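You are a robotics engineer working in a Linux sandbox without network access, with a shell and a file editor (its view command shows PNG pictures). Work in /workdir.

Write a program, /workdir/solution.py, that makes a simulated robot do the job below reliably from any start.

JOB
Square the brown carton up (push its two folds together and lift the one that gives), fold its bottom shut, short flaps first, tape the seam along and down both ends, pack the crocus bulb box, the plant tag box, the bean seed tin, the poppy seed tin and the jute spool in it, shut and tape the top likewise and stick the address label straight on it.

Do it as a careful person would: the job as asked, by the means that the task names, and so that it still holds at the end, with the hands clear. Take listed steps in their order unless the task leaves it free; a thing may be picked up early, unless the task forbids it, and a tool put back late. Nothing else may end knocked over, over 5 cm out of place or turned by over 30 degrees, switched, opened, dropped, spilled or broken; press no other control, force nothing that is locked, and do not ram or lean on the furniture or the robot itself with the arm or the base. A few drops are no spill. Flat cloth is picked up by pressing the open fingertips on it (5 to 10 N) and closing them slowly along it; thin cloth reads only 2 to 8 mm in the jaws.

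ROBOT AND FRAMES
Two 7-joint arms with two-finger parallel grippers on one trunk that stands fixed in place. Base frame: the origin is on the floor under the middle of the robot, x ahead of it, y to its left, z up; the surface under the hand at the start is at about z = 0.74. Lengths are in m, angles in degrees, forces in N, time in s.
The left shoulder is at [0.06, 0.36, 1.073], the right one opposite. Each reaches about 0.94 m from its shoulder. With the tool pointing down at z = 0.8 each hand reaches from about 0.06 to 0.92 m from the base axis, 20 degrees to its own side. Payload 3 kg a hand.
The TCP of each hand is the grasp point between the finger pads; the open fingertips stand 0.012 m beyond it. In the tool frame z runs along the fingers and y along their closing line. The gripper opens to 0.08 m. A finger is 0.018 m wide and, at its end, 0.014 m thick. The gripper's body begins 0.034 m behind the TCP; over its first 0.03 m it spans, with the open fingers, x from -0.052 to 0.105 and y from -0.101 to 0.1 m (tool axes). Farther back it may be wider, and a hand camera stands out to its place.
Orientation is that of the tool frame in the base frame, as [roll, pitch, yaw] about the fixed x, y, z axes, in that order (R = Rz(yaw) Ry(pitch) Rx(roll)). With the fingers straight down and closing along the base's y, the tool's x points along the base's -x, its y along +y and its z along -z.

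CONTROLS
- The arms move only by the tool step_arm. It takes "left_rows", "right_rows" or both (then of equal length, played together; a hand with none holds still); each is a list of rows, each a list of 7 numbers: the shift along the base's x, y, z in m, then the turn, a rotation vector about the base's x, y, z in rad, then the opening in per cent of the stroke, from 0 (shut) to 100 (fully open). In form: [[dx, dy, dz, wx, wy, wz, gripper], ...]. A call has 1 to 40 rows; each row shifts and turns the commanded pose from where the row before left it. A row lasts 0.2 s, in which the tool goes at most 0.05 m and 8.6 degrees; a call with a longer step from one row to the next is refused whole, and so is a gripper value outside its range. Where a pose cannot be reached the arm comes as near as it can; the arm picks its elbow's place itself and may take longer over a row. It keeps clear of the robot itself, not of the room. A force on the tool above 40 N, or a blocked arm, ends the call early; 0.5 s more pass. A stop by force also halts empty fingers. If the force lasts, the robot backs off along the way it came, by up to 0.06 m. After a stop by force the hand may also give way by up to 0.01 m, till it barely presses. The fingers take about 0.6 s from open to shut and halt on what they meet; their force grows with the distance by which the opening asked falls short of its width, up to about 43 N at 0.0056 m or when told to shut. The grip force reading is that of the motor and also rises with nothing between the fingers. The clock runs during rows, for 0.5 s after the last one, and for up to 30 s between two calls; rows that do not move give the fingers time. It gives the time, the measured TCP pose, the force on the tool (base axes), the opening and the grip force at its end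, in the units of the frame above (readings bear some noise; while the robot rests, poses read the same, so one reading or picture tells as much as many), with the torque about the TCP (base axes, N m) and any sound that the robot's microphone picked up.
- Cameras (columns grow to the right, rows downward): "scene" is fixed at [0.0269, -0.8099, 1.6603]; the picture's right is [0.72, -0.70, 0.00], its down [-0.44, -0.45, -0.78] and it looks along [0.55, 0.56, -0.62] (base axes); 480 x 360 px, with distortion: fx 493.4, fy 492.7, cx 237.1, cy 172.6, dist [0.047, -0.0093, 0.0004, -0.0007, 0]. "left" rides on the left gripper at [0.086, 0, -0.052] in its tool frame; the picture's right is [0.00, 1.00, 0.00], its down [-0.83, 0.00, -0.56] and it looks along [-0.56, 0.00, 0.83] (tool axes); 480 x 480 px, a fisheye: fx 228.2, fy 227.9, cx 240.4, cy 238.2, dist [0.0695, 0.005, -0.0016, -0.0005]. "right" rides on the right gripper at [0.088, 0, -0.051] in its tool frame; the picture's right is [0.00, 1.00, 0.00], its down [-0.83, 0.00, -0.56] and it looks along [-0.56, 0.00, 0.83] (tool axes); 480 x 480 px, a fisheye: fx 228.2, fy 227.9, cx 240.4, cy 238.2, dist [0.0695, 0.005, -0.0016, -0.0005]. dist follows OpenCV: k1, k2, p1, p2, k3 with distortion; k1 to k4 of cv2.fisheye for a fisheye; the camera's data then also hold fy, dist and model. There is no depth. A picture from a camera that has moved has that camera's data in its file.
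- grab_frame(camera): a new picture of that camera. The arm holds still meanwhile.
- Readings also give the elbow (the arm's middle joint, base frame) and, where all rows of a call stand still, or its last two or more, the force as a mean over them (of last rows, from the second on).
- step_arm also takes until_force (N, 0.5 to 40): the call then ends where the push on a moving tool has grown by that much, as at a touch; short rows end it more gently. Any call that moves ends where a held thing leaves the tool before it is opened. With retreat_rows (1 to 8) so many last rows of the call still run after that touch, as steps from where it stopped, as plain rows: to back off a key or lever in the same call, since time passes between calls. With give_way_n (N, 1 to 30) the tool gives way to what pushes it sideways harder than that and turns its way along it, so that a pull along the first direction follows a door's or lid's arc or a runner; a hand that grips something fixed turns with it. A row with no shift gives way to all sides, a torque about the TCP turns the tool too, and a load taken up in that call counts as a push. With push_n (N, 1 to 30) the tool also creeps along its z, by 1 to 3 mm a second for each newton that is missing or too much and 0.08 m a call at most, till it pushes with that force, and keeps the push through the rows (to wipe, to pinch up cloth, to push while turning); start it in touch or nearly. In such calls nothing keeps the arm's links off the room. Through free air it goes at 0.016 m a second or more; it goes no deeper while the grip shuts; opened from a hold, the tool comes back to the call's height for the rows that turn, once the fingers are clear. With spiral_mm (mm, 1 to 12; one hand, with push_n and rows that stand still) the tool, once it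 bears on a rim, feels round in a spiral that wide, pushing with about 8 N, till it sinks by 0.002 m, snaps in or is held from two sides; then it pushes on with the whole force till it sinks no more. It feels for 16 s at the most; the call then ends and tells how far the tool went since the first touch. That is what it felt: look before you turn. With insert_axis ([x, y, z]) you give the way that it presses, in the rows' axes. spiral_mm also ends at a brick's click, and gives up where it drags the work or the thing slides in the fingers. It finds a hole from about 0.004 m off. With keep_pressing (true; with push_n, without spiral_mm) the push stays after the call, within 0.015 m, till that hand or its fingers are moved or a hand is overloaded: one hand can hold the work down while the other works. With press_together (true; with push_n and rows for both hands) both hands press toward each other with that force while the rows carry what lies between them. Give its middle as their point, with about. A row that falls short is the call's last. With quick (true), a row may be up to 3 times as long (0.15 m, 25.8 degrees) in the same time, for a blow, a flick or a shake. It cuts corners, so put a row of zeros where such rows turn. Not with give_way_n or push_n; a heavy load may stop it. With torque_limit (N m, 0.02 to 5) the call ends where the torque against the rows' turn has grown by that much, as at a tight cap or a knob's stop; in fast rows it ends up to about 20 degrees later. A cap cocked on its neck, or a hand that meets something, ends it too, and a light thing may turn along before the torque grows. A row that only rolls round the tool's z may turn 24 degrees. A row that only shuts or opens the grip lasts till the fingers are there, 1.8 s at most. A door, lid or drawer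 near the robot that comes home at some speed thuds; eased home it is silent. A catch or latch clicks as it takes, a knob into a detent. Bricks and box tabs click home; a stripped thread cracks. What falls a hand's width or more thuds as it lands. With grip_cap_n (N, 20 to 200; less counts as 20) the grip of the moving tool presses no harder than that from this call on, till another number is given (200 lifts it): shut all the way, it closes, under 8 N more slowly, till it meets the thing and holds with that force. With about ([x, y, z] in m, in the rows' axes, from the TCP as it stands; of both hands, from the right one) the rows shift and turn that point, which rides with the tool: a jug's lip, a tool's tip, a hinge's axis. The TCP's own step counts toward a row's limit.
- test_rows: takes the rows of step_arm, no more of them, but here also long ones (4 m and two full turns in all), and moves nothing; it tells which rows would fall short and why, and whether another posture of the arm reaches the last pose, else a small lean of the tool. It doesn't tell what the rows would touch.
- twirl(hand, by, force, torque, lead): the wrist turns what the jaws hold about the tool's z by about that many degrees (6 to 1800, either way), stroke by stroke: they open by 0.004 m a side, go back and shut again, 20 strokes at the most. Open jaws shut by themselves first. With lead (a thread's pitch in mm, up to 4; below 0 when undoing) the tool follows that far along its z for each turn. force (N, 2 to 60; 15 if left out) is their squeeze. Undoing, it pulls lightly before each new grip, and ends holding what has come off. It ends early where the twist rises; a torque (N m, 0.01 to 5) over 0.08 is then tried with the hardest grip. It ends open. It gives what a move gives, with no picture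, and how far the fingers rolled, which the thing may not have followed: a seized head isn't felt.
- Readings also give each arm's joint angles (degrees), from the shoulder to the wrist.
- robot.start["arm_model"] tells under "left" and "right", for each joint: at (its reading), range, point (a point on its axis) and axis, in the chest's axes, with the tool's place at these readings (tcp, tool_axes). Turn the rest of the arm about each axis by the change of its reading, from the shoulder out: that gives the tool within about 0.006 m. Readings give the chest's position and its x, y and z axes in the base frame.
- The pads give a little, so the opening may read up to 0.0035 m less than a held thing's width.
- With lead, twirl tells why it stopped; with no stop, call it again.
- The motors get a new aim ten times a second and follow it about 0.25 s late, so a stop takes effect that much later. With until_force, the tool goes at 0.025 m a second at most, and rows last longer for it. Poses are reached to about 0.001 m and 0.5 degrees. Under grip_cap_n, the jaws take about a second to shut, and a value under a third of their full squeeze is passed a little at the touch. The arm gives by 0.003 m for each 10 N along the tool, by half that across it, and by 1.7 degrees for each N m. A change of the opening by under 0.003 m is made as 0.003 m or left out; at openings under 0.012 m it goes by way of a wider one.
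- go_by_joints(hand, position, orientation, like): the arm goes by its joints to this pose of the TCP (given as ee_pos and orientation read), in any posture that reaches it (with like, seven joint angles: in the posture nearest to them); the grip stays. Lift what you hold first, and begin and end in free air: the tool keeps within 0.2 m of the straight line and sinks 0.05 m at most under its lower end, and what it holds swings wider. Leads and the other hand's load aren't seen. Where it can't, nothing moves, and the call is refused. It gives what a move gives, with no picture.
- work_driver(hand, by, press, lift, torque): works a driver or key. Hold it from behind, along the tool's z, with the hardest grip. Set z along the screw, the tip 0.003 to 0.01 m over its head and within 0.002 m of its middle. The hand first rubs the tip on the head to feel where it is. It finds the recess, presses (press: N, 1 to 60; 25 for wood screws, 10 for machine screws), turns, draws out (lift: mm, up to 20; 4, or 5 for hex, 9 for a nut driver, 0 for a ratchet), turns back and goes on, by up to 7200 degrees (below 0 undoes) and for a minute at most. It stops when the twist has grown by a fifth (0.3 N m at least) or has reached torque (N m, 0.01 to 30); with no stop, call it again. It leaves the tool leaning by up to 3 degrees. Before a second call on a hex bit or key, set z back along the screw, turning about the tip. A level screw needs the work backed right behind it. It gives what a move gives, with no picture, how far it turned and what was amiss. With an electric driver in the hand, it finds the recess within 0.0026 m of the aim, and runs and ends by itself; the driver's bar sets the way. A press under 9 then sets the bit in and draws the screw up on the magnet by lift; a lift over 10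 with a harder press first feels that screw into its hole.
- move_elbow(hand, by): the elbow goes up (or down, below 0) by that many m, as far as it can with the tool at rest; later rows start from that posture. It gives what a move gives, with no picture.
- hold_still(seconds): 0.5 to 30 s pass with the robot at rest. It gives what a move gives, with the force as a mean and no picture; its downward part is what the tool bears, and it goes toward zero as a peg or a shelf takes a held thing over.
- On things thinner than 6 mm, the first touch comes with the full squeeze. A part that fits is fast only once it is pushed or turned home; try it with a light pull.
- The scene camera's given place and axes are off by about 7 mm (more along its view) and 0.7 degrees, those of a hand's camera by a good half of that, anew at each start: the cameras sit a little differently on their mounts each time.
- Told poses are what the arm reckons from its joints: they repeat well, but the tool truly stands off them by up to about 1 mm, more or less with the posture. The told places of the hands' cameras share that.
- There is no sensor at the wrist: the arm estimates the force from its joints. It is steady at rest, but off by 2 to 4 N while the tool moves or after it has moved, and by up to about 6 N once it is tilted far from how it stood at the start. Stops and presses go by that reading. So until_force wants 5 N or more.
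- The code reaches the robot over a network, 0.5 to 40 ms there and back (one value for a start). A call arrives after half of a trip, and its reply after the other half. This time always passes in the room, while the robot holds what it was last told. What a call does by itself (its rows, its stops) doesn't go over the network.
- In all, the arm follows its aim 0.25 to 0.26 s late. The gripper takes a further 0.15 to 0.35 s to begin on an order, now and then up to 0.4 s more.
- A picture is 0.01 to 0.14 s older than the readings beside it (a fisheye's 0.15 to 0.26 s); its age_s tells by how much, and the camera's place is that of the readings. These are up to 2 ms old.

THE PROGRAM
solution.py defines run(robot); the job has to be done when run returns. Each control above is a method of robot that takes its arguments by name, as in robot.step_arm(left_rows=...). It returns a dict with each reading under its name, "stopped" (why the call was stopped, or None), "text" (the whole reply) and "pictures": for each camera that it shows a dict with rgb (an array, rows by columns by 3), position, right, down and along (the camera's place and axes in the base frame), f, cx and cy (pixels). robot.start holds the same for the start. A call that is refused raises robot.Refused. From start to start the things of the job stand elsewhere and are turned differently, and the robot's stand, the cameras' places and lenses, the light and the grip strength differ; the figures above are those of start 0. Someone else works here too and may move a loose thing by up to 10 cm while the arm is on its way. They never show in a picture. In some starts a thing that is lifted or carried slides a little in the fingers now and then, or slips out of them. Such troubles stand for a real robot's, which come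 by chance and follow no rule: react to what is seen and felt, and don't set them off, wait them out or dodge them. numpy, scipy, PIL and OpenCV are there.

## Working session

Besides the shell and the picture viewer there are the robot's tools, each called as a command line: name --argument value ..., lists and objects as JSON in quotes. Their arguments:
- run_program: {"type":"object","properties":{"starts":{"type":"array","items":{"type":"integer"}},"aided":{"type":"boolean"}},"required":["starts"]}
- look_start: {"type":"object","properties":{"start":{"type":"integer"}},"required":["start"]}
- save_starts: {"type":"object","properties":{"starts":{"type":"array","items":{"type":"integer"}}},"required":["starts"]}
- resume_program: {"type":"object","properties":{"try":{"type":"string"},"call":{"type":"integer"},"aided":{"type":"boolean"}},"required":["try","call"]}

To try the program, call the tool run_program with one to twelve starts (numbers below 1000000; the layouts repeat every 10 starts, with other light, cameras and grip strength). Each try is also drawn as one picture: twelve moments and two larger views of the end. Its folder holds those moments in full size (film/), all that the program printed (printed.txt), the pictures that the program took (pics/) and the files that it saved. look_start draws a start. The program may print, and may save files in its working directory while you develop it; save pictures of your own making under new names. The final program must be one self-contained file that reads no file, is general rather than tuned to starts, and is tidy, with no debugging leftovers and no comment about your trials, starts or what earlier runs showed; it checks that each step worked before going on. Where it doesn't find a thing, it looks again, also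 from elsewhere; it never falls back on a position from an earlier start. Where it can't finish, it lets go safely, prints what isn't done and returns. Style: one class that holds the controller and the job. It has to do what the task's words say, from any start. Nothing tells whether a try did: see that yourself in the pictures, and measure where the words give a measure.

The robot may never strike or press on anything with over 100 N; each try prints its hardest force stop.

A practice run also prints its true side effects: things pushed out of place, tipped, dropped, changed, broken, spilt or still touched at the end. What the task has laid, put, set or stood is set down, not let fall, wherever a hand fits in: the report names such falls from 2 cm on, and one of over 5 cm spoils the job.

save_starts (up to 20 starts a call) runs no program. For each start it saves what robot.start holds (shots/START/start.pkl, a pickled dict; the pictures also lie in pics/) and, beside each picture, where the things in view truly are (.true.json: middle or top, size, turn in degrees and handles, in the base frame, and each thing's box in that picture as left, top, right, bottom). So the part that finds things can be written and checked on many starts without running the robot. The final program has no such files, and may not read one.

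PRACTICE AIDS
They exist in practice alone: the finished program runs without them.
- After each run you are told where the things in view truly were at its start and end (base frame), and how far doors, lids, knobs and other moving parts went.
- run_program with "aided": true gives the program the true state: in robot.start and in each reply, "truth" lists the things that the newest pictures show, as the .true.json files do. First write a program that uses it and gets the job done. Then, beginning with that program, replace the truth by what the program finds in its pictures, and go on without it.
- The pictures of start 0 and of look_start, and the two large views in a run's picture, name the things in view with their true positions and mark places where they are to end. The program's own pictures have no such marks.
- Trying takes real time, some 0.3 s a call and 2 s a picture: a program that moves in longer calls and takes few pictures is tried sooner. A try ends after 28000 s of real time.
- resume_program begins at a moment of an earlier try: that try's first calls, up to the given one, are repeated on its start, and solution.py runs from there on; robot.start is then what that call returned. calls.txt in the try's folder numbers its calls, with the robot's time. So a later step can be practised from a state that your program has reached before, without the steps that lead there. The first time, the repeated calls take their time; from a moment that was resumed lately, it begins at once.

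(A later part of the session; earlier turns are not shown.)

run_program --starts '[50,51,52,53,54,55,56,57,58,59]'

```text
start 50: the program ran to its end; ended at 958 s after 432 calls; force stops 0; side effects: none; picture: runs/093_start50/film.png
truly, at the start (base frame, m): brown carton middle [0.654, -0.068, 0.742], turned -94.0 degrees; crocus bulb box middle [0.714, 0.325, 0.76], turned -13.0 degrees; brown carton inside top [0.61, -0.065, 0.818], turned -94.0 degrees; plant tag box middle [0.835, 0.181, 0.752], turned -32.0 degrees; bean seed tin middle [0.621, 0.165, 0.756], turned -88.0 degrees; poppy seed tin middle [0.894, 0.074, 0.754], turned -84.0 degrees; jute spool middle [0.742, 0.123, 0.76], turned 45.0 degrees; address label middle [0.91, -0.312, 0.815], turned -73.0 degrees; brown carton back bottom flap middle [0.554, -0.211, 0.751], turned to 0.0 degrees (shut 90.0, open 0.0); brown carton back wall middle [0.643, -0.218, 0.751], turned to 178.0 degrees (shut 90.0, open 0.0); brown carton back top flap middle [0.731, -0.224, 0.751], turned to 0.0 degrees (shut 90.0, open 0.0); brown carton front bottom flap middle [0.565, -0.062, 0.742], turned to 0.0 degrees (shut 90.0, open 0.0); brown carton left bottom flap middle [0.572, -0.027, 0.748], turned to 0.0 degrees (shut 90.0, open 0.0); brown carton left wall middle [0.657, -0.033, 0.748], turned to 2.0 degrees (shut 90.0, open 0.0); brown carton front top flap middle [0.743, -0.075, 0.742], turned to 0.0 degrees (shut 90.0, open 0.0); brown carton left top flap middle [0.741, -0.04, 0.748], turned to 0.0 degrees (shut 90.0, open 0.0)
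truly, at the end (base frame, m): brown carton middle [0.626, -0.217, 0.792], turned 164.0 degrees; address label middle [0.644, -0.142, 0.845], turned -107.0 degrees; brown carton front top flap middle [0.636, -0.18, 0.843], turned to 90.2 degrees (shut 90.0, open 0.0); brown carton back top flap middle [0.654, -0.105, 0.843], turned to 90.3 degrees (shut 90.0, open 0.0); brown carton left top flap middle [0.716, -0.163, 0.839], turned to 90.0 degrees (shut 90.0, open 0.0); brown carton right top flap middle [0.575, -0.122, 0.839], turned to 90.0 degrees (shut 90.0, open 0.0); brown carton back wall middle [0.664, -0.068, 0.792], turned to 91.2 degrees (shut 90.0, open 0.0); brown carton left wall middle [0.753, -0.172, 0.792], turned to 88.8 degrees (shut 90.0, open 0.0); brown carton right wall middle [0.538, -0.113, 0.792], turned to 88.8 degrees (shut 90.0, open 0.0); green tape gun middle [0.731, -0.525, 0.769], turned 25.0 degrees; label feeder middle [0.935, -0.305, 0.777], turned -72.0 degrees
truly, parts that move: brown carton back bottom flap turns from 90 (shut) to 0 (open) degrees: 0 at the start, -61.6 to 90.4 on the way, 90 at the end; brown carton back wall turns from 90 (shut) to 0 (open) degrees: 178 at the start, 47.2 to 178 on the way, 91.2 at the end; brown carton back top flap turns from 90 (shut) to 0 (open) degrees: 0 at the start, -72.5 to 90.3 on the way, 90.3 at the end; brown carton front bottom flap turns from 90 (shut) to 0 (open) degrees: 0 at the start, -61.6 to 90.4 on the way, 90 at the end; brown carton left bottom flap turns from 90 (shut) to 0 (open) degrees: 0 at the start, 0 to 153.1 on the way, 89.7 at the end; brown carton left wall turns from 90 (shut) to 0 (open) degrees: 2 at the start, 2 to 132.8 on the way, 88.8 at the end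; brown carton front top flap turns from 90 (shut) to 0 (open) degrees: 0 at the start, -74.5 to 90.3 on the way, 90.2 at the end; brown carton left top flap turns from 90 (shut) to 0 (open) degrees: 0 at the start, 0 to 146.2 on the way, 90 at the end

start 51: the program ran to its end; ended at 1014 s after 473 calls; force stops 0; side effects: none; picture: runs/093_start51/film.png
truly, at the start (base frame, m): brown carton middle [0.661, -0.138, 0.742], turned -93.0 degrees; crocus bulb box middle [0.569, 0.177, 0.76], turned 48.0 degrees; brown carton inside top [0.616, -0.136, 0.818], turned -93.0 degrees; plant tag box middle [0.695, 0.247, 0.752], turned 155.0 degrees; bean seed tin middle [0.57, 0.3, 0.756], turned 150.0 degrees; poppy seed tin middle [0.88, -0.035, 0.754], turned 147.0 degrees; jute spool middle [0.861, 0.175, 0.76], turned 18.0 degrees; address label middle [0.94, -0.28, 0.815], turned -90.0 degrees; brown carton back wall middle [0.653, -0.288, 0.751], turned to 178.0 degrees (shut 90.0, open 0.0); brown carton back bottom flap middle [0.564, -0.284, 0.751], turned to 0.0 degrees (shut 90.0, open 0.0); brown carton back top flap middle [0.742, -0.292, 0.751], turned to 0.0 degrees (shut 90.0, open 0.0); brown carton front bottom flap middle [0.572, -0.134, 0.742], turned to 0.0 degrees (shut 90.0, open 0.0); brown carton left wall middle [0.662, -0.103, 0.748], turned to 2.0 degrees (shut 90.0, open 0.0); brown carton left bottom flap middle [0.577, -0.099, 0.748], turned to 0.0 degrees (shut 90.0, open 0.0); brown carton front top flap middle [0.749, -0.143, 0.742], turned to 0.0 degrees (shut 90.0, open 0.0); brown carton left top flap middle [0.747, -0.107, 0.748], turned to 0.0 degrees (shut 90.0, open 0.0)
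truly, at the end (base frame, m): brown carton middle [0.631, -0.136, 0.792], turned 164.0 degrees; address label middle [0.647, -0.062, 0.845], turned -107.0 degrees; brown carton front top flap middle [0.641, -0.1, 0.843], turned to 90.2 degrees (shut 90.0, open 0.0); brown carton back top flap middle [0.662, -0.025, 0.843], turned to 90.3 degrees (shut 90.0, open 0.0); brown carton left top flap middle [0.723, -0.082, 0.839], turned to 90.0 degrees (shut 90.0, open 0.0); brown carton right top flap middle [0.581, -0.043, 0.839], turned to 90.0 degrees (shut 90.0, open 0.0); brown carton back wall middle [0.672, 0.012, 0.792], turned to 90.0 degrees (shut 90.0, open 0.0); brown carton left wall middle [0.759, -0.092, 0.792], turned to 90.0 degrees (shut 90.0, open 0.0); brown carton right wall middle [0.544, -0.032, 0.792], turned to 90.0 degrees (shut 90.0, open 0.0); green tape gun middle [0.721, -0.468, 0.769], turned 19.0 degrees; label feeder middle [0.966, -0.28, 0.777], turned -90.0 degrees
truly, parts that move: brown carton back wall turns from 90 (shut) to 0 (open) degrees: 178 at the start, 46.6 to 178 on the way, 90 at the end; brown carton back bottom flap turns from 90 (shut) to 0 (open) degrees: 0 at the start, -61.7 to 90.5 on the way, 90 at the end; brown carton back top flap turns from 90 (shut) to 0 (open) degrees: 0 at the start, -74.1 to 90.3 on the way, 90.3 at the end; brown carton front bottom flap turns from 90 (shut) to 0 (open) degrees: 0 at the start, -61.8 to 90.5 on the way, 90 at the end; brown carton left wall turns from 90 (shut) to 0 (open) degrees: 2 at the start, 2 to 133.4 on the way, 90 at the end; brown carton left bottom flap turns from 90 (shut) to 0 (open) degrees: 0 at the start, 0 to 153.2 on the way, 89.7 at the end; brown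 carton front top flap turns from 90 (shut) to 0 (open) degrees: 0 at the start, -77.3 to 90.3 on the way, 90.2 at the end; brown carton left top flap turns from 90 (shut) to 0 (open) degrees: 0 at the start, 0 to 146 on the way, 90 at the end
tape seam: a move ended early (stopped in row 4 (right hand): the held thing left the tool; the commanded pose is now the measured one)
tape seam: a move ended early (stopped in row 32 (right hand): the held thing left the tool; the commanded pose is now the measured one)

start 52: the program ran to its end; ended at 950 s after 440 calls; force stops 0; side effects: none; picture: runs/093_start52/film.png
truly, at the start (base frame, m): brown carton middle [0.645, -0.111, 0.742], turned -72.0 degrees; crocus bulb box middle [0.615, 0.17, 0.76], turned 87.0 degrees; brown carton inside top [0.603, -0.124, 0.818], turned -72.0 degrees; plant tag box middle [0.596, 0.262, 0.752], turned -13.0 degrees; bean seed tin middle [0.651, 0.075, 0.756], turned -45.0 degrees; poppy seed tin middle [0.698, 0.336, 0.754], turned -123.0 degrees; jute spool middle [0.859, -0.169, 0.76], turned -98.0 degrees; address label middle [0.876, -0.299, 0.815], turned -107.0 degrees; brown carton back bottom flap middle [0.607, -0.281, 0.751], turned to 0.0 degrees (shut 90.0, open 0.0); brown carton front bottom flap middle [0.561, -0.138, 0.742], turned to 0.0 degrees (shut 90.0, open 0.0); brown carton left bottom flap middle [0.554, -0.103, 0.748], turned to 0.0 degrees (shut 90.0, open 0.0); brown carton back wall middle [0.691, -0.253, 0.751], turned to 178.0 degrees (shut 90.0, open 0.0); brown carton left wall middle [0.634, -0.077, 0.748], turned to 2.0 degrees (shut 90.0, open 0.0); brown carton back top flap middle [0.776, -0.226, 0.751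], turned to 0.0 degrees (shut 90.0, open 0.0); brown carton front top flap middle [0.73, -0.083, 0.742], turned to 0.0 degrees (shut 90.0, open 0.0); brown carton left top flap middle [0.715, -0.051, 0.748], turned to 0.0 degrees (shut 90.0, open 0.0)
truly, at the end (base frame, m): brown carton middle [0.633, -0.14, 0.792], turned 164.0 degrees; address label middle [0.651, -0.064, 0.845], turned -107.0 degrees; brown carton back top flap middle [0.662, -0.029, 0.843], turned to 90.3 degrees (shut 90.0, open 0.0); brown carton front top flap middle [0.643, -0.104, 0.843], turned to 90.2 degrees (shut 90.0, open 0.0); brown carton right top flap middle [0.582, -0.046, 0.839], turned to 90.0 degrees (shut 90.0, open 0.0); brown carton left top flap middle [0.723, -0.087, 0.839], turned to 90.0 degrees (shut 90.0, open 0.0); brown carton back wall middle [0.672, 0.008, 0.792], turned to 91.0 degrees (shut 90.0, open 0.0); brown carton right wall middle [0.545, -0.036, 0.792], turned to 89.0 degrees (shut 90.0, open 0.0); brown carton left wall middle [0.76, -0.097, 0.792], turned to 89.0 degrees (shut 90.0, open 0.0); label feeder middle [0.901, -0.306, 0.777], turned -107.0 degrees; carton leaflet middle [0.997, 0.107, 0.873], turned -76.0 degrees; green tape gun middle [0.73, -0.507, 0.769], turned 21.0 degrees
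truly, parts that move: brown carton back bottom flap turns from 90 (shut) to 0 (open) degrees: 0 at the start, -61.8 to 90.4 on the way, 90 at the end; brown carton front bottom flap turns from 90 (shut) to 0 (open) degrees: 0 at the start, -61.6 to 90.4 on the way, 90 at the end; brown carton left bottom flap turns from 90 (shut) to 0 (open) degrees: 0 at the start, 0 to 152.3 on the way, 89.7 at the end; brown carton back wall turns from 90 (shut) to 0 (open) degrees: 178 at the start, 46.9 to 178 on the way, 91 at the end; brown carton left wall turns from 90 (shut) to 0 (open) degrees: 2 at the start, 2 to 133.1 on the way, 89 at the end; brown carton back top flap turns from 90 (shut) to 0 (open) degrees: 0 at the start, -71.4 to 90.3 on the way, 90.3 at the end; brown carton front top flap turns from 90 (shut) to 0 (open) degrees: 0 at the start, -73.2 to 90.3 on the way, 90.2 at the end; brown carton left top flap turns from 90 (shut) to 0 (open) degrees: 0 at the start, 0 to 146.2 on the way, 90 at the end

start 53: the program ran to its end; ended at 963 s after 438 calls; force stops 0; side effects: none; picture: runs/093_start53/film.png
truly, at the start (base frame, m): crocus bulb box middle [0.592, 0.159, 0.76], turned -44.0 degrees; brown carton inside top [0.656, -0.053, 0.818], turned -112.0 degrees; plant tag box middle [0.734, 0.127, 0.752], turned 37.0 degrees; bean seed tin middle [0.632, 0.267, 0.756], turned -31.0 degrees; poppy seed tin middle [0.78, 0.295, 0.754], turned -22.0 degrees; jute spool middle [0.895, -0.13, 0.76], turned 25.0 degrees; address label middle [0.931, -0.277, 0.815], turned -93.0 degrees; brown carton left bottom flap middle [0.632, -0.005, 0.748], turned to 0.0 degrees (shut 90.0, open 0.0); brown carton front bottom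 flap middle [0.615, -0.036, 0.742], turned to 0.0 degrees (shut 90.0, open 0.0); brown carton left wall middle [0.71, -0.037, 0.748], turned to 2.0 degrees (shut 90.0, open 0.0)
truly, at the end (base frame, m): brown carton middle [0.636, -0.143, 0.792], turned 164.0 degrees; address label middle [0.655, -0.068, 0.845], turned -107.0 degrees; brown carton front top flap middle [0.647, -0.106, 0.843], turned to 90.3 degrees (shut 90.0, open 0.0); brown carton back top flap middle [0.666, -0.031, 0.843], turned to 90.3 degrees (shut 90.0, open 0.0); brown carton right top flap middle [0.586, -0.048, 0.839], turned to 90.0 degrees (shut 90.0, open 0.0); brown carton left top flap middle [0.727, -0.09, 0.839], turned to 90.0 degrees (shut 90.0, open 0.0); brown carton back wall middle [0.677, 0.005, 0.792], turned to 91.1 degrees (shut 90.0, open 0.0); brown carton right wall middle [0.549, -0.037, 0.792], turned to 88.9 degrees (shut 90.0, open 0.0); brown carton left wall middle [0.764, -0.1, 0.792], turned to 88.9 degrees (shut 90.0, open 0.0); green tape gun middle [0.738, -0.471, 0.769], turned -1.0 degrees; label feeder middle [0.957, -0.278, 0.777], turned -93.0 degrees; carton leaflet middle [1.046, 0.154, 0.873], turned -71.0 degrees
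truly, parts that move: brown carton left bottom flap turns from 90 (shut) to 0 (open) degrees: 0 at the start, 0 to 153.9 on the way, 89.7 at the end; brown carton front bottom flap turns from 90 (shut) to 0 (open) degrees: 0 at the start, -61.5 to 90.5 on the way, 90 at the end; brown carton left wall turns from 90 (shut) to 0 (open) degrees: 2 at the start, 2 to 132.9 on the way, 88.9 at the end; brown carton right wall turns from 90 (shut) to 0 (open) degrees: 2 at the start, 2 to 132.9 on the way, 88.9 at the end; brown carton right top flap turns from 90 (shut) to 0 (open) degrees: -0 at the start, -0 to 140.9 on the way, 90 at the end; brown carton back wall turns from 90 (shut) to 0 (open) degrees: 178 at the start, 47.1 to 178 on the way, 91.1 at the end; brown carton back top flap turns from 90 (shut) to 0 (open) degrees: 0 at the start, -73.7 to 90.3 on the way, 90.3 at the end; brown carton right bottom flap turns from 90 (shut) to 0 (open) degrees: -0 at the start, -0.1 to 152 on the way, 89.8 at the end

start 54: the program ran to its end; ended at 981 s after 445 calls; force stops 0; side effects: none; picture: runs/093_start54/film.png
truly, at the start (base frame, m): brown carton middle [0.744, -0.136, 0.742], turned -94.0 degrees; crocus bulb box middle [0.707, 0.041, 0.76], turned 19.0 degrees; brown carton inside top [0.699, -0.133, 0.818], turned -94.0 degrees; plant tag box middle [0.678, 0.152, 0.752], turned -76.0 degrees; bean seed tin middle [0.766, 0.197, 0.756], turned -2.0 degrees; poppy seed tin middle [0.799, 0.102, 0.754], turned 127.0 degrees; jute spool middle [0.936, -0.211, 0.76], turned -64.0 degrees; address label middle [0.919, -0.362, 0.815], turned -93.0 degrees; brown carton back bottom flap middle [0.645, -0.28, 0.751],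 turned to 0.0 degrees (shut 90.0, open 0.0); brown carton back wall middle [0.734, -0.286, 0.751], turned to 178.0 degrees (shut 90.0, open 0.0); brown carton front bottom flap middle [0.655, -0.13, 0.742], turned to 0.0 degrees (shut 90.0, open 0.0); brown carton left bottom flap middle [0.661, -0.096, 0.748], turned to 0.0 degrees (shut 90.0, open 0.0); brown carton back top flap middle [0.822, -0.292, 0.751], turned to 0.0 degrees (shut 90.0, open 0.0); brown carton left wall middle [0.746, -0.101, 0.748], turned to 2.0 degrees (shut 90.0, open 0.0); green tape gun middle [0.748, -0.545, 0.769], turned 13.0 degrees; brown carton front top flap middle [0.832, -0.142, 0.742], turned to 0.0 degrees (shut 90.0, open 0.0)
truly, at the end (base frame, m): brown carton middle [0.622, -0.217, 0.792], turned 164.0 degrees; address label middle [0.641, -0.139, 0.845], turned -106.0 degrees; brown carton front top flap middle [0.632, -0.18, 0.843], turned to 90.2 degrees (shut 90.0, open 0.0); brown carton back top flap middle [0.651, -0.105, 0.843], turned to 90.3 degrees (shut 90.0, open 0.0); brown carton left top flap middle [0.712, -0.163, 0.839], turned to 90.0 degrees (shut 90.0, open 0.0); brown carton right top flap middle [0.571, -0.122, 0.839], turned to 90.0 degrees (shut 90.0, open 0.0); brown carton back wall middle [0.661, -0.068, 0.792], turned to 90.9 degrees (shut 90.0, open 0.0); brown carton left wall middle [0.749, -0.172, 0.792], turned to 89.1 degrees (shut 90.0, open 0.0); brown carton right wall middle [0.534, -0.112, 0.792], turned to 89.1 degrees (shut 90.0, open 0.0); green tape gun middle [0.75, -0.544, 0.769], turned 13.0 degrees; label feeder middle [0.945, -0.363, 0.777], turned -93.0 degrees
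truly, parts that move: brown carton back bottom flap turns from 90 (shut) to 0 (open) degrees: 0 at the start, -61.7 to 90.4 on the way, 90 at the end; brown carton back wall turns from 90 (shut) to 0 (open) degrees: 178 at the start, 47.2 to 178 on the way, 90.9 at the end; brown carton front bottom flap turns from 90 (shut) to 0 (open) degrees: 0 at the start, -61.8 to 90.4 on the way, 90 at the end; brown carton left bottom flap turns from 90 (shut) to 0 (open) degrees: 0 at the start, 0 to 150.7 on the way, 89.7 at the end; brown carton back top flap turns from 90 (shut) to 0 (open) degrees: 0 at the start, -74.3 to 90.3 on the way, 90.3 at the end; brown carton left wall turns from 90 (shut) to 0 (open) degrees: 2 at the start, 2 to 132.8 on the way, 89.1 at the end; brown carton front top flap turns from 90 (shut) to 0 (open) degrees: 0 at the start, -74 to 90.3 on the way, 90.2 at the end; brown carton left top flap turns from 90 (shut) to 0 (open) degrees: 0 at the start, 0 to 146.2 on the way, 90 at the end

start 55: the program ran to its end; ended at 1134 s after 524 calls; force stops 0; side effects: none; picture: runs/093_start55/film.png
truly, at the start (base frame, m): brown carton middle [0.635, -0.119, 0.742], turned -66.0 degrees; crocus bulb box middle [0.643, 0.08, 0.76], turned -179.0 degrees; brown carton inside top [0.594, -0.138, 0.818], turned -66.0 degrees; plant tag box middle [0.828, -0.049, 0.752], turned -72.0 degrees; bean seed tin middle [0.626, 0.33, 0.756], turned -91.0 degrees; poppy seed tin middle [0.715, 0.177, 0.754], turned 58.0 degrees; jute spool middle [0.775, 0.098, 0.76], turned -141.0 degrees; address label middle [0.947, -0.299, 0.815], turned -102.0 degrees; brown carton back bottom flap middle [0.615, -0.292, 0.751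], turned to 0.0 degrees (shut 90.0, open 0.0); brown carton front bottom flap middle [0.554, -0.155, 0.742], turned to 0.0 degrees (shut 90.0, open 0.0); brown carton left bottom flap middle [0.543, -0.122, 0.748], turned to 0.0 degrees (shut 90.0, open 0.0); brown carton back wall middle [0.696, -0.257, 0.751], turned to 178.0 degrees (shut 90.0, open 0.0); brown carton left wall middle [0.621, -0.087, 0.748], turned to 2.0 degrees (shut 90.0, open 0.0); brown carton back top flap middle [0.777, -0.221, 0.751], turned to 0.0 degrees (shut 90.0, open 0.0); brown carton left top flap middle [0.699, -0.053, 0.748], turned to 0.0 degrees (shut 90.0, open 0.0); brown carton front top flap middle [0.716, -0.083, 0.742], turned to 0.0 degrees (shut 90.0, open 0.0)
truly, at the end (base frame, m): brown carton middle [0.629, -0.16, 0.792], turned 164.0 degrees; address label middle [0.646, -0.084, 0.845], turned -106.0 degrees; brown carton back top flap middle [0.657, -0.048, 0.843], turned to 90.3 degrees (shut 90.0, open 0.0); brown carton front top flap middle [0.64, -0.123, 0.843], turned to 90.3 degrees (shut 90.0, open 0.0); brown carton right top flap middle [0.577, -0.065, 0.839], turned to 90.0 degrees (shut 90.0, open 0.0); brown carton left top flap middle [0.719, -0.106, 0.839], turned to 90.0 degrees (shut 90.0, open 0.0); brown carton back wall middle [0.667, -0.011, 0.792], turned to 91.5 degrees (shut 90.0, open 0.0); brown carton right wall middle [0.541, -0.055, 0.792], turned to 88.5 degrees (shut 90.0, open 0.0); brown carton left wall middle [0.756, -0.116, 0.792], turned to 88.5 degrees (shut 90.0, open 0.0); label feeder middle [0.972, -0.304, 0.777], turned -102.0 degrees; green tape gun middle [0.834, -0.5, 0.769], turned -15.0 degrees
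truly, parts that move: brown carton back bottom flap turns from 90 (shut) to 0 (open) degrees: 0 at the start, -61.7 to 90.3 on the way, 90 at the end; brown carton front bottom flap turns from 90 (shut) to 0 (open) degrees: 0 at the start, -62 to 90.4 on the way, 90 at the end; brown carton left bottom flap turns from 90 (shut) to 0 (open) degrees: 0 at the start, 0 to 152.8 on the way, 89.7 at the end; brown carton back wall turns from 90 (shut) to 0 (open) degrees: 178 at the start, 46.3 to 178 on the way, 91.5 at the end; brown carton left wall turns from 90 (shut) to 0 (open) degrees: 2 at the start, 2 to 133.7 on the way, 88.5 at the end; brown carton back top flap turns from 90 (shut) to 0 (open) degrees: 0 at the start, -73.6 to 90.3 on the way, 90.3 at the end; brown carton left top flap turns from 90 (shut) to 0 (open) degrees: 0 at the start, 0 to 146.3 on the way, 90 at the end; brown carton front top flap turns from 90 (shut) to 0 (open) degrees: 0 at the start, -77.7 to 90.3 on the way, 90.3 at the end
pack one: a move ended early (stopped in row 20 (left hand): the held thing left the tool; the commanded pose is now the measured one)
tape seam: a move ended early (stopped in row 4 (right hand): the held thing left the tool; the commanded pose is now the measured one)

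start 56: the program ran to its end; ended at 969 s after 443 calls; force stops 0; side effects: none; picture: runs/093_start56/film.png
truly, at the start (base frame, m): brown carton middle [0.626, -0.173, 0.742], turned -84.0 degrees; crocus bulb box middle [0.869, -0.008, 0.76], turned -49.0 degrees; brown carton inside top [0.582, -0.178, 0.818], turned -84.0 degrees; plant tag box middle [0.745, 0.189, 0.752], turned 18.0 degrees; bean seed tin middle [0.597, 0.163, 0.756], turned 68.0 degrees; poppy seed tin middle [0.841, 0.138, 0.754], turned 164.0 degrees; jute spool middle [0.836, -0.171, 0.76], turned 46.0 degrees; address label middle [0.922, -0.396, 0.815], turned -90.0 degrees; brown carton front bottom flap middle [0.538, -0.183, 0.742], turned to 0.0 degrees (shut 90.0, open 0.0); brown carton back bottom flap middle [0.554, -0.332, 0.751], turned to 0.0 degrees (shut 90.0, open 0.0); brown carton left bottom flap middle [0.538, -0.147, 0.748], turned to 0.0 degrees (shut 90.0, open 0.0); brown carton back wall middle [0.642, -0.322, 0.751], turned to 178.0 degrees (shut 90.0, open 0.0); brown carton left wall middle [0.622, -0.138, 0.748], turned to 2.0 degrees (shut 90.0, open 0.0); brown carton front top flap middle [0.714, -0.163, 0.742], turned to 0.0 degrees (shut 90.0, open 0.0); brown carton left top flap middle [0.707, -0.129, 0.748], turned to 0.0 degrees (shut 90.0, open 0.0); brown carton back top flap middle [0.731, -0.312, 0.751], turned to 0.0 degrees (shut 90.0, open 0.0)
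truly, at the end (base frame, m): brown carton middle [0.624, -0.213, 0.792], turned 164.0 degrees; address label middle [0.642, -0.136, 0.845], turned -106.0 degrees; brown carton back top flap middle [0.654, -0.101, 0.843], turned to 90.3 degrees (shut 90.0, open 0.0); brown carton front top flap middle [0.634, -0.176, 0.843], turned to 90.4 degrees (shut 90.0, open 0.0); brown carton right top flap middle [0.573, -0.119, 0.839], turned to 90.7 degrees (shut 90.0, open 0.0); brown carton left top flap middle [0.715, -0.159, 0.836], turned to 94.5 degrees (shut 90.0, open 0.0); brown carton back wall middle [0.664, -0.065, 0.792], turned to 90.6 degrees (shut 90.0, open 0.0); brown carton right wall middle [0.536, -0.109, 0.792], turned to 89.4 degrees (shut 90.0, open 0.0); brown carton left wall middle [0.752, -0.169, 0.792], turned to 89.4 degrees (shut 90.0, open 0.0); label feeder middle [0.948, -0.396, 0.777], turned -90.0 degrees
truly, parts that move: brown carton front bottom flap turns from 90 (shut) to 0 (open) degrees: 0 at the start, -61.6 to 90.4 on the way, 90 at the end; brown carton back bottom flap turns from 90 (shut) to 0 (open) degrees: 0 at the start, -61.8 to 90.4 on the way, 90 at the end; brown carton left bottom flap turns from 90 (shut) to 0 (open) degrees: 0 at the start, 0 to 150.6 on the way, 89.7 at the end; brown carton back wall turns from 90 (shut) to 0 (open) degrees: 178 at the start, 46.9 to 178 on the way, 90.6 at the end; brown carton left wall turns from 90 (shut) to 0 (open) degrees: 2 at the start, 2 to 133.1 on the way, 89.4 at the end; brown carton front top flap turns from 90 (shut) to 0 (open) degrees: 0 at the start, -76.7 to 90.5 on the way, 90.4 at the end; brown carton left top flap turns from 90 (shut) to 0 (open) degrees: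 0 at the start, 0 to 155.7 on the way, 94.5 at the end; brown carton back top flap turns from 90 (shut) to 0 (open) degrees: 0 at the start, -73.9 to 90.3 on the way, 90.3 at the end

start 57: the program ran to its end; ended at 1319 s after 556 calls; force stops 0; side effects: none; picture: runs/093_start57/film.png
truly, at the start (base frame, m): brown carton middle [0.621, -0.095, 0.742], turned -82.0 degrees; crocus bulb box middle [0.828, 0.226, 0.76], turned -88.0 degrees; brown carton inside top [0.577, -0.101, 0.818], turned -82.0 degrees; plant tag box middle [0.606, 0.366, 0.752], turned 104.0 degrees; bean seed tin middle [0.665, 0.198, 0.756], turned -24.0 degrees; poppy seed tin middle [0.735, 0.117, 0.754], turned -90.0 degrees; jute spool middle [0.892, -0.155, 0.76], turned 35.0 degrees; address label middle [0.935, -0.281, 0.815], turned -84.0 degrees; brown carton back bottom flap middle [0.554, -0.256, 0.751], turned to 0.0 degrees (shut 90.0, open 0.0); brown carton back wall middle [0.642, -0.243, 0.751], turned to 178.0 degrees (shut 90.0, open 0.0); brown carton front bottom flap middle [0.533, -0.107, 0.742], turned to 0.0 degrees (shut 90.0, open 0.0); brown carton back top flap middle [0.73, -0.231, 0.751], turned to 0.0 degrees (shut 90.0, open 0.0); brown carton left bottom flap middle [0.532, -0.072, 0.748], turned to 0.0 degrees (shut 90.0, open 0.0); brown carton left wall middle [0.616, -0.06, 0.748], turned to 2.0 degrees (shut 90.0, open 0.0); brown carton front top flap middle [0.709, -0.083, 0.742], turned to 0.0 degrees (shut 90.0, open 0.0); brown carton left top flap middle [0.7, -0.049, 0.748], turned to 0.0 degrees (shut 90.0, open 0.0)
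truly, at the end (base frame, m): brown carton middle [0.634, -0.139, 0.792], turned 164.0 degrees; address label middle [0.652, -0.062, 0.845], turned -107.0 degrees; brown carton back top flap middle [0.661, -0.026, 0.843], turned to 90.3 degrees (shut 90.0, open 0.0); brown carton right top flap middle [0.582, -0.043, 0.839], turned to 90.0 degrees (shut 90.0, open 0.0); brown carton front top flap middle [0.644, -0.102, 0.843], turned to 90.2 degrees (shut 90.0, open 0.0); brown carton back wall middle [0.672, 0.01, 0.792], turned to 91.5 degrees (shut 90.0, open 0.0); brown carton left top flap middle [0.724, -0.085, 0.837], turned to 93.8 degrees (shut 90.0, open 0.0); brown carton right wall middle [0.545, -0.034, 0.792], turned to 88.5 degrees (shut 90.0, open 0.0); green tape gun middle [0.758, -0.498, 0.769], turned 7.0 degrees
truly, parts that move: brown carton back bottom flap turns from 90 (shut) to 0 (open) degrees: 0 at the start, -61.6 to 90.4 on the way, 90 at the end; brown carton back wall turns from 90 (shut) to 0 (open) degrees: 178 at the start, 47.4 to 178 on the way, 91.5 at the end; brown carton front bottom flap turns from 90 (shut) to 0 (open) degrees: 0 at the start, -61.6 to 90.4 on the way, 90 at the end; brown carton back top flap turns from 90 (shut) to 0 (open) degrees: 0 at the start, -70.6 to 90.3 on the way, 90.3 at the end; brown carton left bottom flap turns from 90 (shut) to 0 (open) degrees: 0 at the start, 0 to 152.6 on the way, 89.7 at the end; brown carton left wall turns from 90 (shut) to 0 (open) degrees: 2 at the start, 2 to 132.6 on the way, 88.5 at the end; brown carton front top flap turns from 90 (shut) to 0 (open) degrees: 0 at the start, -77.5 to 90.3 on the way, 90.2 at the end; brown carton left top flap turns from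 90 (shut) to 0 (open) degrees: 0 at the start, 0 to 154.6 on the way, 93.8 at the end
pack one: the plant tag box is not in the carton
pack one: a move ended early (stopped in row 5 (left hand): the held thing left the tool; the commanded pose is now the measured one)
pack one: the plant tag box is no longer where it was
pack one: the plant tag box is no longer where it was
stick label: the label is no longer where it was

start 58: the program ran to its end; ended at 1048 s after 469 calls; force stops 0; side effects: none; picture: runs/093_start58/film.png
truly, at the start (base frame, m): brown carton middle [0.744, -0.077, 0.742], turned -83.0 degrees; crocus bulb box middle [0.64, 0.165, 0.76], turned 43.0 degrees; brown carton inside top [0.699, -0.083, 0.818], turned -83.0 degrees; plant tag box middle [0.777, 0.121, 0.752], turned -81.0 degrees; bean seed tin middle [0.897, 0.138, 0.756], turned 4.0 degrees; poppy seed tin middle [0.793, 0.271, 0.754], turned -57.0 degrees; jute spool middle [0.58, 0.055, 0.76], turned 91.0 degrees; address label middle [0.955, -0.297, 0.815], turned -117.0 degrees; brown carton back bottom flap middle [0.674, -0.237, 0.751], turned to 0.0 degrees (shut 90.0, open 0.0); brown carton right bottom flap middle [0.682, -0.271, 0.744], turned to -0.0 degrees (shut 90.0, open 0.0); brown carton back wall middle [0.762, -0.226, 0.751], turned to 178.0 degrees (shut 90.0, open 0.0); brown carton front bottom flap middle [0.655, -0.088, 0.742], turned to 0.0 degrees (shut 90.0, open 0.0); brown carton right wall middle [0.766, -0.261, 0.744], turned to 2.0 degrees (shut 90.0, open 0.0); brown carton left bottom flap middle [0.655, -0.053, 0.748], turned to 0.0 degrees (shut 90.0, open 0.0); brown carton left wall middle [0.739, -0.043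, 0.748], turned to 2.0 degrees (shut 90.0, open 0.0); brown carton back top flap middle [0.85, -0.215, 0.751], turned to 0.0 degrees (shut 90.0, open 0.0)
truly, at the end (base frame, m): brown carton middle [0.663, -0.108, 0.792], turned 164.0 degrees; address label middle [0.681, -0.031, 0.845], turned -106.0 degrees; brown carton front top flap middle [0.673, -0.071, 0.843], turned to 90.2 degrees (shut 90.0, open 0.0); brown carton back top flap middle [0.692, 0.004, 0.843], turned to 90.3 degrees (shut 90.0, open 0.0); brown carton right top flap middle [0.612, -0.013, 0.839], turned to 90.0 degrees (shut 90.0, open 0.0); brown carton left top flap middle [0.754, -0.054, 0.839], turned to 90.0 degrees (shut 90.0, open 0.0); brown carton back wall middle [0.703, 0.04, 0.792], turned to 90.9 degrees (shut 90.0, open 0.0); brown carton right wall middle [0.575, -0.003, 0.792], turned to 89.1 degrees (shut 90.0, open 0.0); brown carton left wall middle [0.791, -0.064, 0.792], turned to 89.1 degrees (shut 90.0, open 0.0); label feeder middle [0.978, -0.308, 0.777], turned -117.0 degrees
truly, parts that move: brown carton back bottom flap turns from 90 (shut) to 0 (open) degrees: 0 at the start, -61.5 to 90.6 on the way, 90 at the end; brown carton right bottom flap turns from 90 (shut) to 0 (open) degrees: -0 at the start, -0 to 152.1 on the way, 89.7 at the end; brown carton back wall turns from 90 (shut) to 0 (open) degrees: 178 at the start, 46.7 to 178 on the way, 90.9 at the end; brown carton front bottom flap turns from 90 (shut) to 0 (open) degrees: 0 at the start, -61.4 to 90.6 on the way, 90 at the end; brown carton right wall turns from 90 (shut) to 0 (open) degrees: 2 at the start, 2 to 133.3 on the way, 89.1 at the end; brown carton left bottom flap turns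 from 90 (shut) to 0 (open) degrees: 0 at the start, 0 to 153.5 on the way, 89.7 at the end; brown carton left wall turns from 90 (shut) to 0 (open) degrees: 2 at the start, 2 to 133.3 on the way, 89.1 at the end; brown carton back top flap turns from 90 (shut) to 0 (open) degrees: 0 at the start, -73.3 to 90.3 on the way, 90.3 at the end

start 59: the program ran to its end; ended at 1007 s after 450 calls; force stops 0; side effects: none; picture: runs/093_start59/film.png
truly, at the start (base frame, m): brown carton middle [0.728, 0.071, 0.742], turned -106.0 degrees; crocus bulb box middle [0.93, 0.218, 0.76], turned 172.0 degrees; brown carton inside top [0.685, 0.082, 0.818], turned -106.0 degrees; plant tag box middle [0.613, 0.383, 0.752], turned 63.0 degrees; bean seed tin middle [0.562, 0.209, 0.756], turned 5.0 degrees; poppy seed tin middle [0.842, 0.354, 0.754], turned -168.0 degrees; jute spool middle [0.721, 0.302, 0.76], turned -94.0 degrees; address label middle [0.903, -0.227, 0.815], turned -92.0 degrees; brown carton right bottom flap middle [0.597, -0.085, 0.744], turned to -0.0 degrees (shut 90.0, open 0.0); brown carton back bottom flap middle [0.603, -0.05, 0.751], turned to 0.0 degrees (shut 90.0, open 0.0); brown carton back wall middle [0.688, -0.074, 0.751], turned to 178.0 degrees (shut 90.0, open 0.0); brown carton back top flap middle [0.774, -0.098, 0.751], turned to 0.0 degrees (shut 90.0, open 0.0); brown carton front bottom flap middle [0.643, 0.094, 0.742], turned to 0.0 degrees (shut 90.0, open 0.0); brown carton left bottom flap middle [0.656, 0.127, 0.748], turned to 0.0 degrees (shut 90.0, open 0.0); brown carton left wall middle [0.738, 0.104, 0.748], turned to 2.0 degrees (shut 90.0, open 0.0)
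truly, at the end (base frame, m): brown carton middle [0.643, -0.101, 0.792], turned 164.0 degrees; address label middle [0.659, -0.024, 0.845], turned -106.0 degrees; brown carton front top flap middle [0.653, -0.064, 0.843], turned to 90.2 degrees (shut 90.0, open 0.0); brown carton back top flap middle [0.671, 0.011, 0.843], turned to 90.3 degrees (shut 90.0, open 0.0); brown carton right top flap middle [0.591, -0.006, 0.839], turned to 90.0 degrees (shut 90.0, open 0.0); brown carton left top flap middle [0.733, -0.047, 0.839], turned to 90.0 degrees (shut 90.0, open 0.0); brown carton back wall middle [0.681, 0.048, 0.792], turned to 91.3 degrees (shut 90.0, open 0.0); brown carton right wall middle [0.554, 0.004, 0.792], turned to 88.7 degrees (shut 90.0, open 0.0); brown carton left wall middle [0.77, -0.057, 0.792], turned to 88.7 degrees (shut 90.0, open 0.0); label feeder middle [0.929, -0.228, 0.777], turned -92.0 degrees; green tape gun middle [0.805, -0.406, 0.769], turned 10.0 degrees
truly, parts that move: brown carton right bottom flap turns from 90 (shut) to 0 (open) degrees: -0 at the start, -0.1 to 145.7 on the way, 89.7 at the end; brown carton back bottom flap turns from 90 (shut) to 0 (open) degrees: 0 at the start, -61.9 to 90.3 on the way, 90 at the end; brown carton back wall turns from 90 (shut) to 0 (open) degrees: 178 at the start, 48.8 to 178 on the way, 91.3 at the end; brown carton back top flap turns from 90 (shut) to 0 (open) degrees: 0 at the start, -72 to 90.3 on the way, 90.3 at the end; brown carton front bottom flap turns from 90 (shut) to 0 (open) degrees: 0 at the start, -61.9 to 90.4 on the way, 90 at the end; brown carton left bottom flap turns from 90 (shut) to 0 (open) degrees: 0 at the start, 0 to 150.4 on the way, 89.7 at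 the end; brown carton left wall turns from 90 (shut) to 0 (open) degrees: 2 at the start, 2 to 131.2 on the way, 88.7 at the end; brown carton left top flap turns from 90 (shut) to 0 (open) degrees: 0 at the start, 0 to 146.2 on the way, 90 at the end
fold short flaps: a move ended early (out of reach)
```

```bash
cd /workdir; ls runs | tail -15; ls runs/093_start57 | head; cat runs/093_start57/printed.txt; cmp solution.py keep/final_093.py && echo same
```

```text
090_start49
091_start37
092_start0
092_start5
092_start9
093_start50
093_start51
093_start52
093_start53
093_start54
093_start55
093_start56
093_start57
093_start58
093_start59
calls.txt
film
film.png
pics
printed.txt
solution.py
pack one: the plant tag box is not in the carton
pack one: a move ended early (stopped in row 5 (left hand): the held thing left the tool; the commanded pose is now the measured one)
pack one: the plant tag box is no longer where it was
pack one: the plant tag box is no longer where it was
stick label: the label is no longer where it was
same
```

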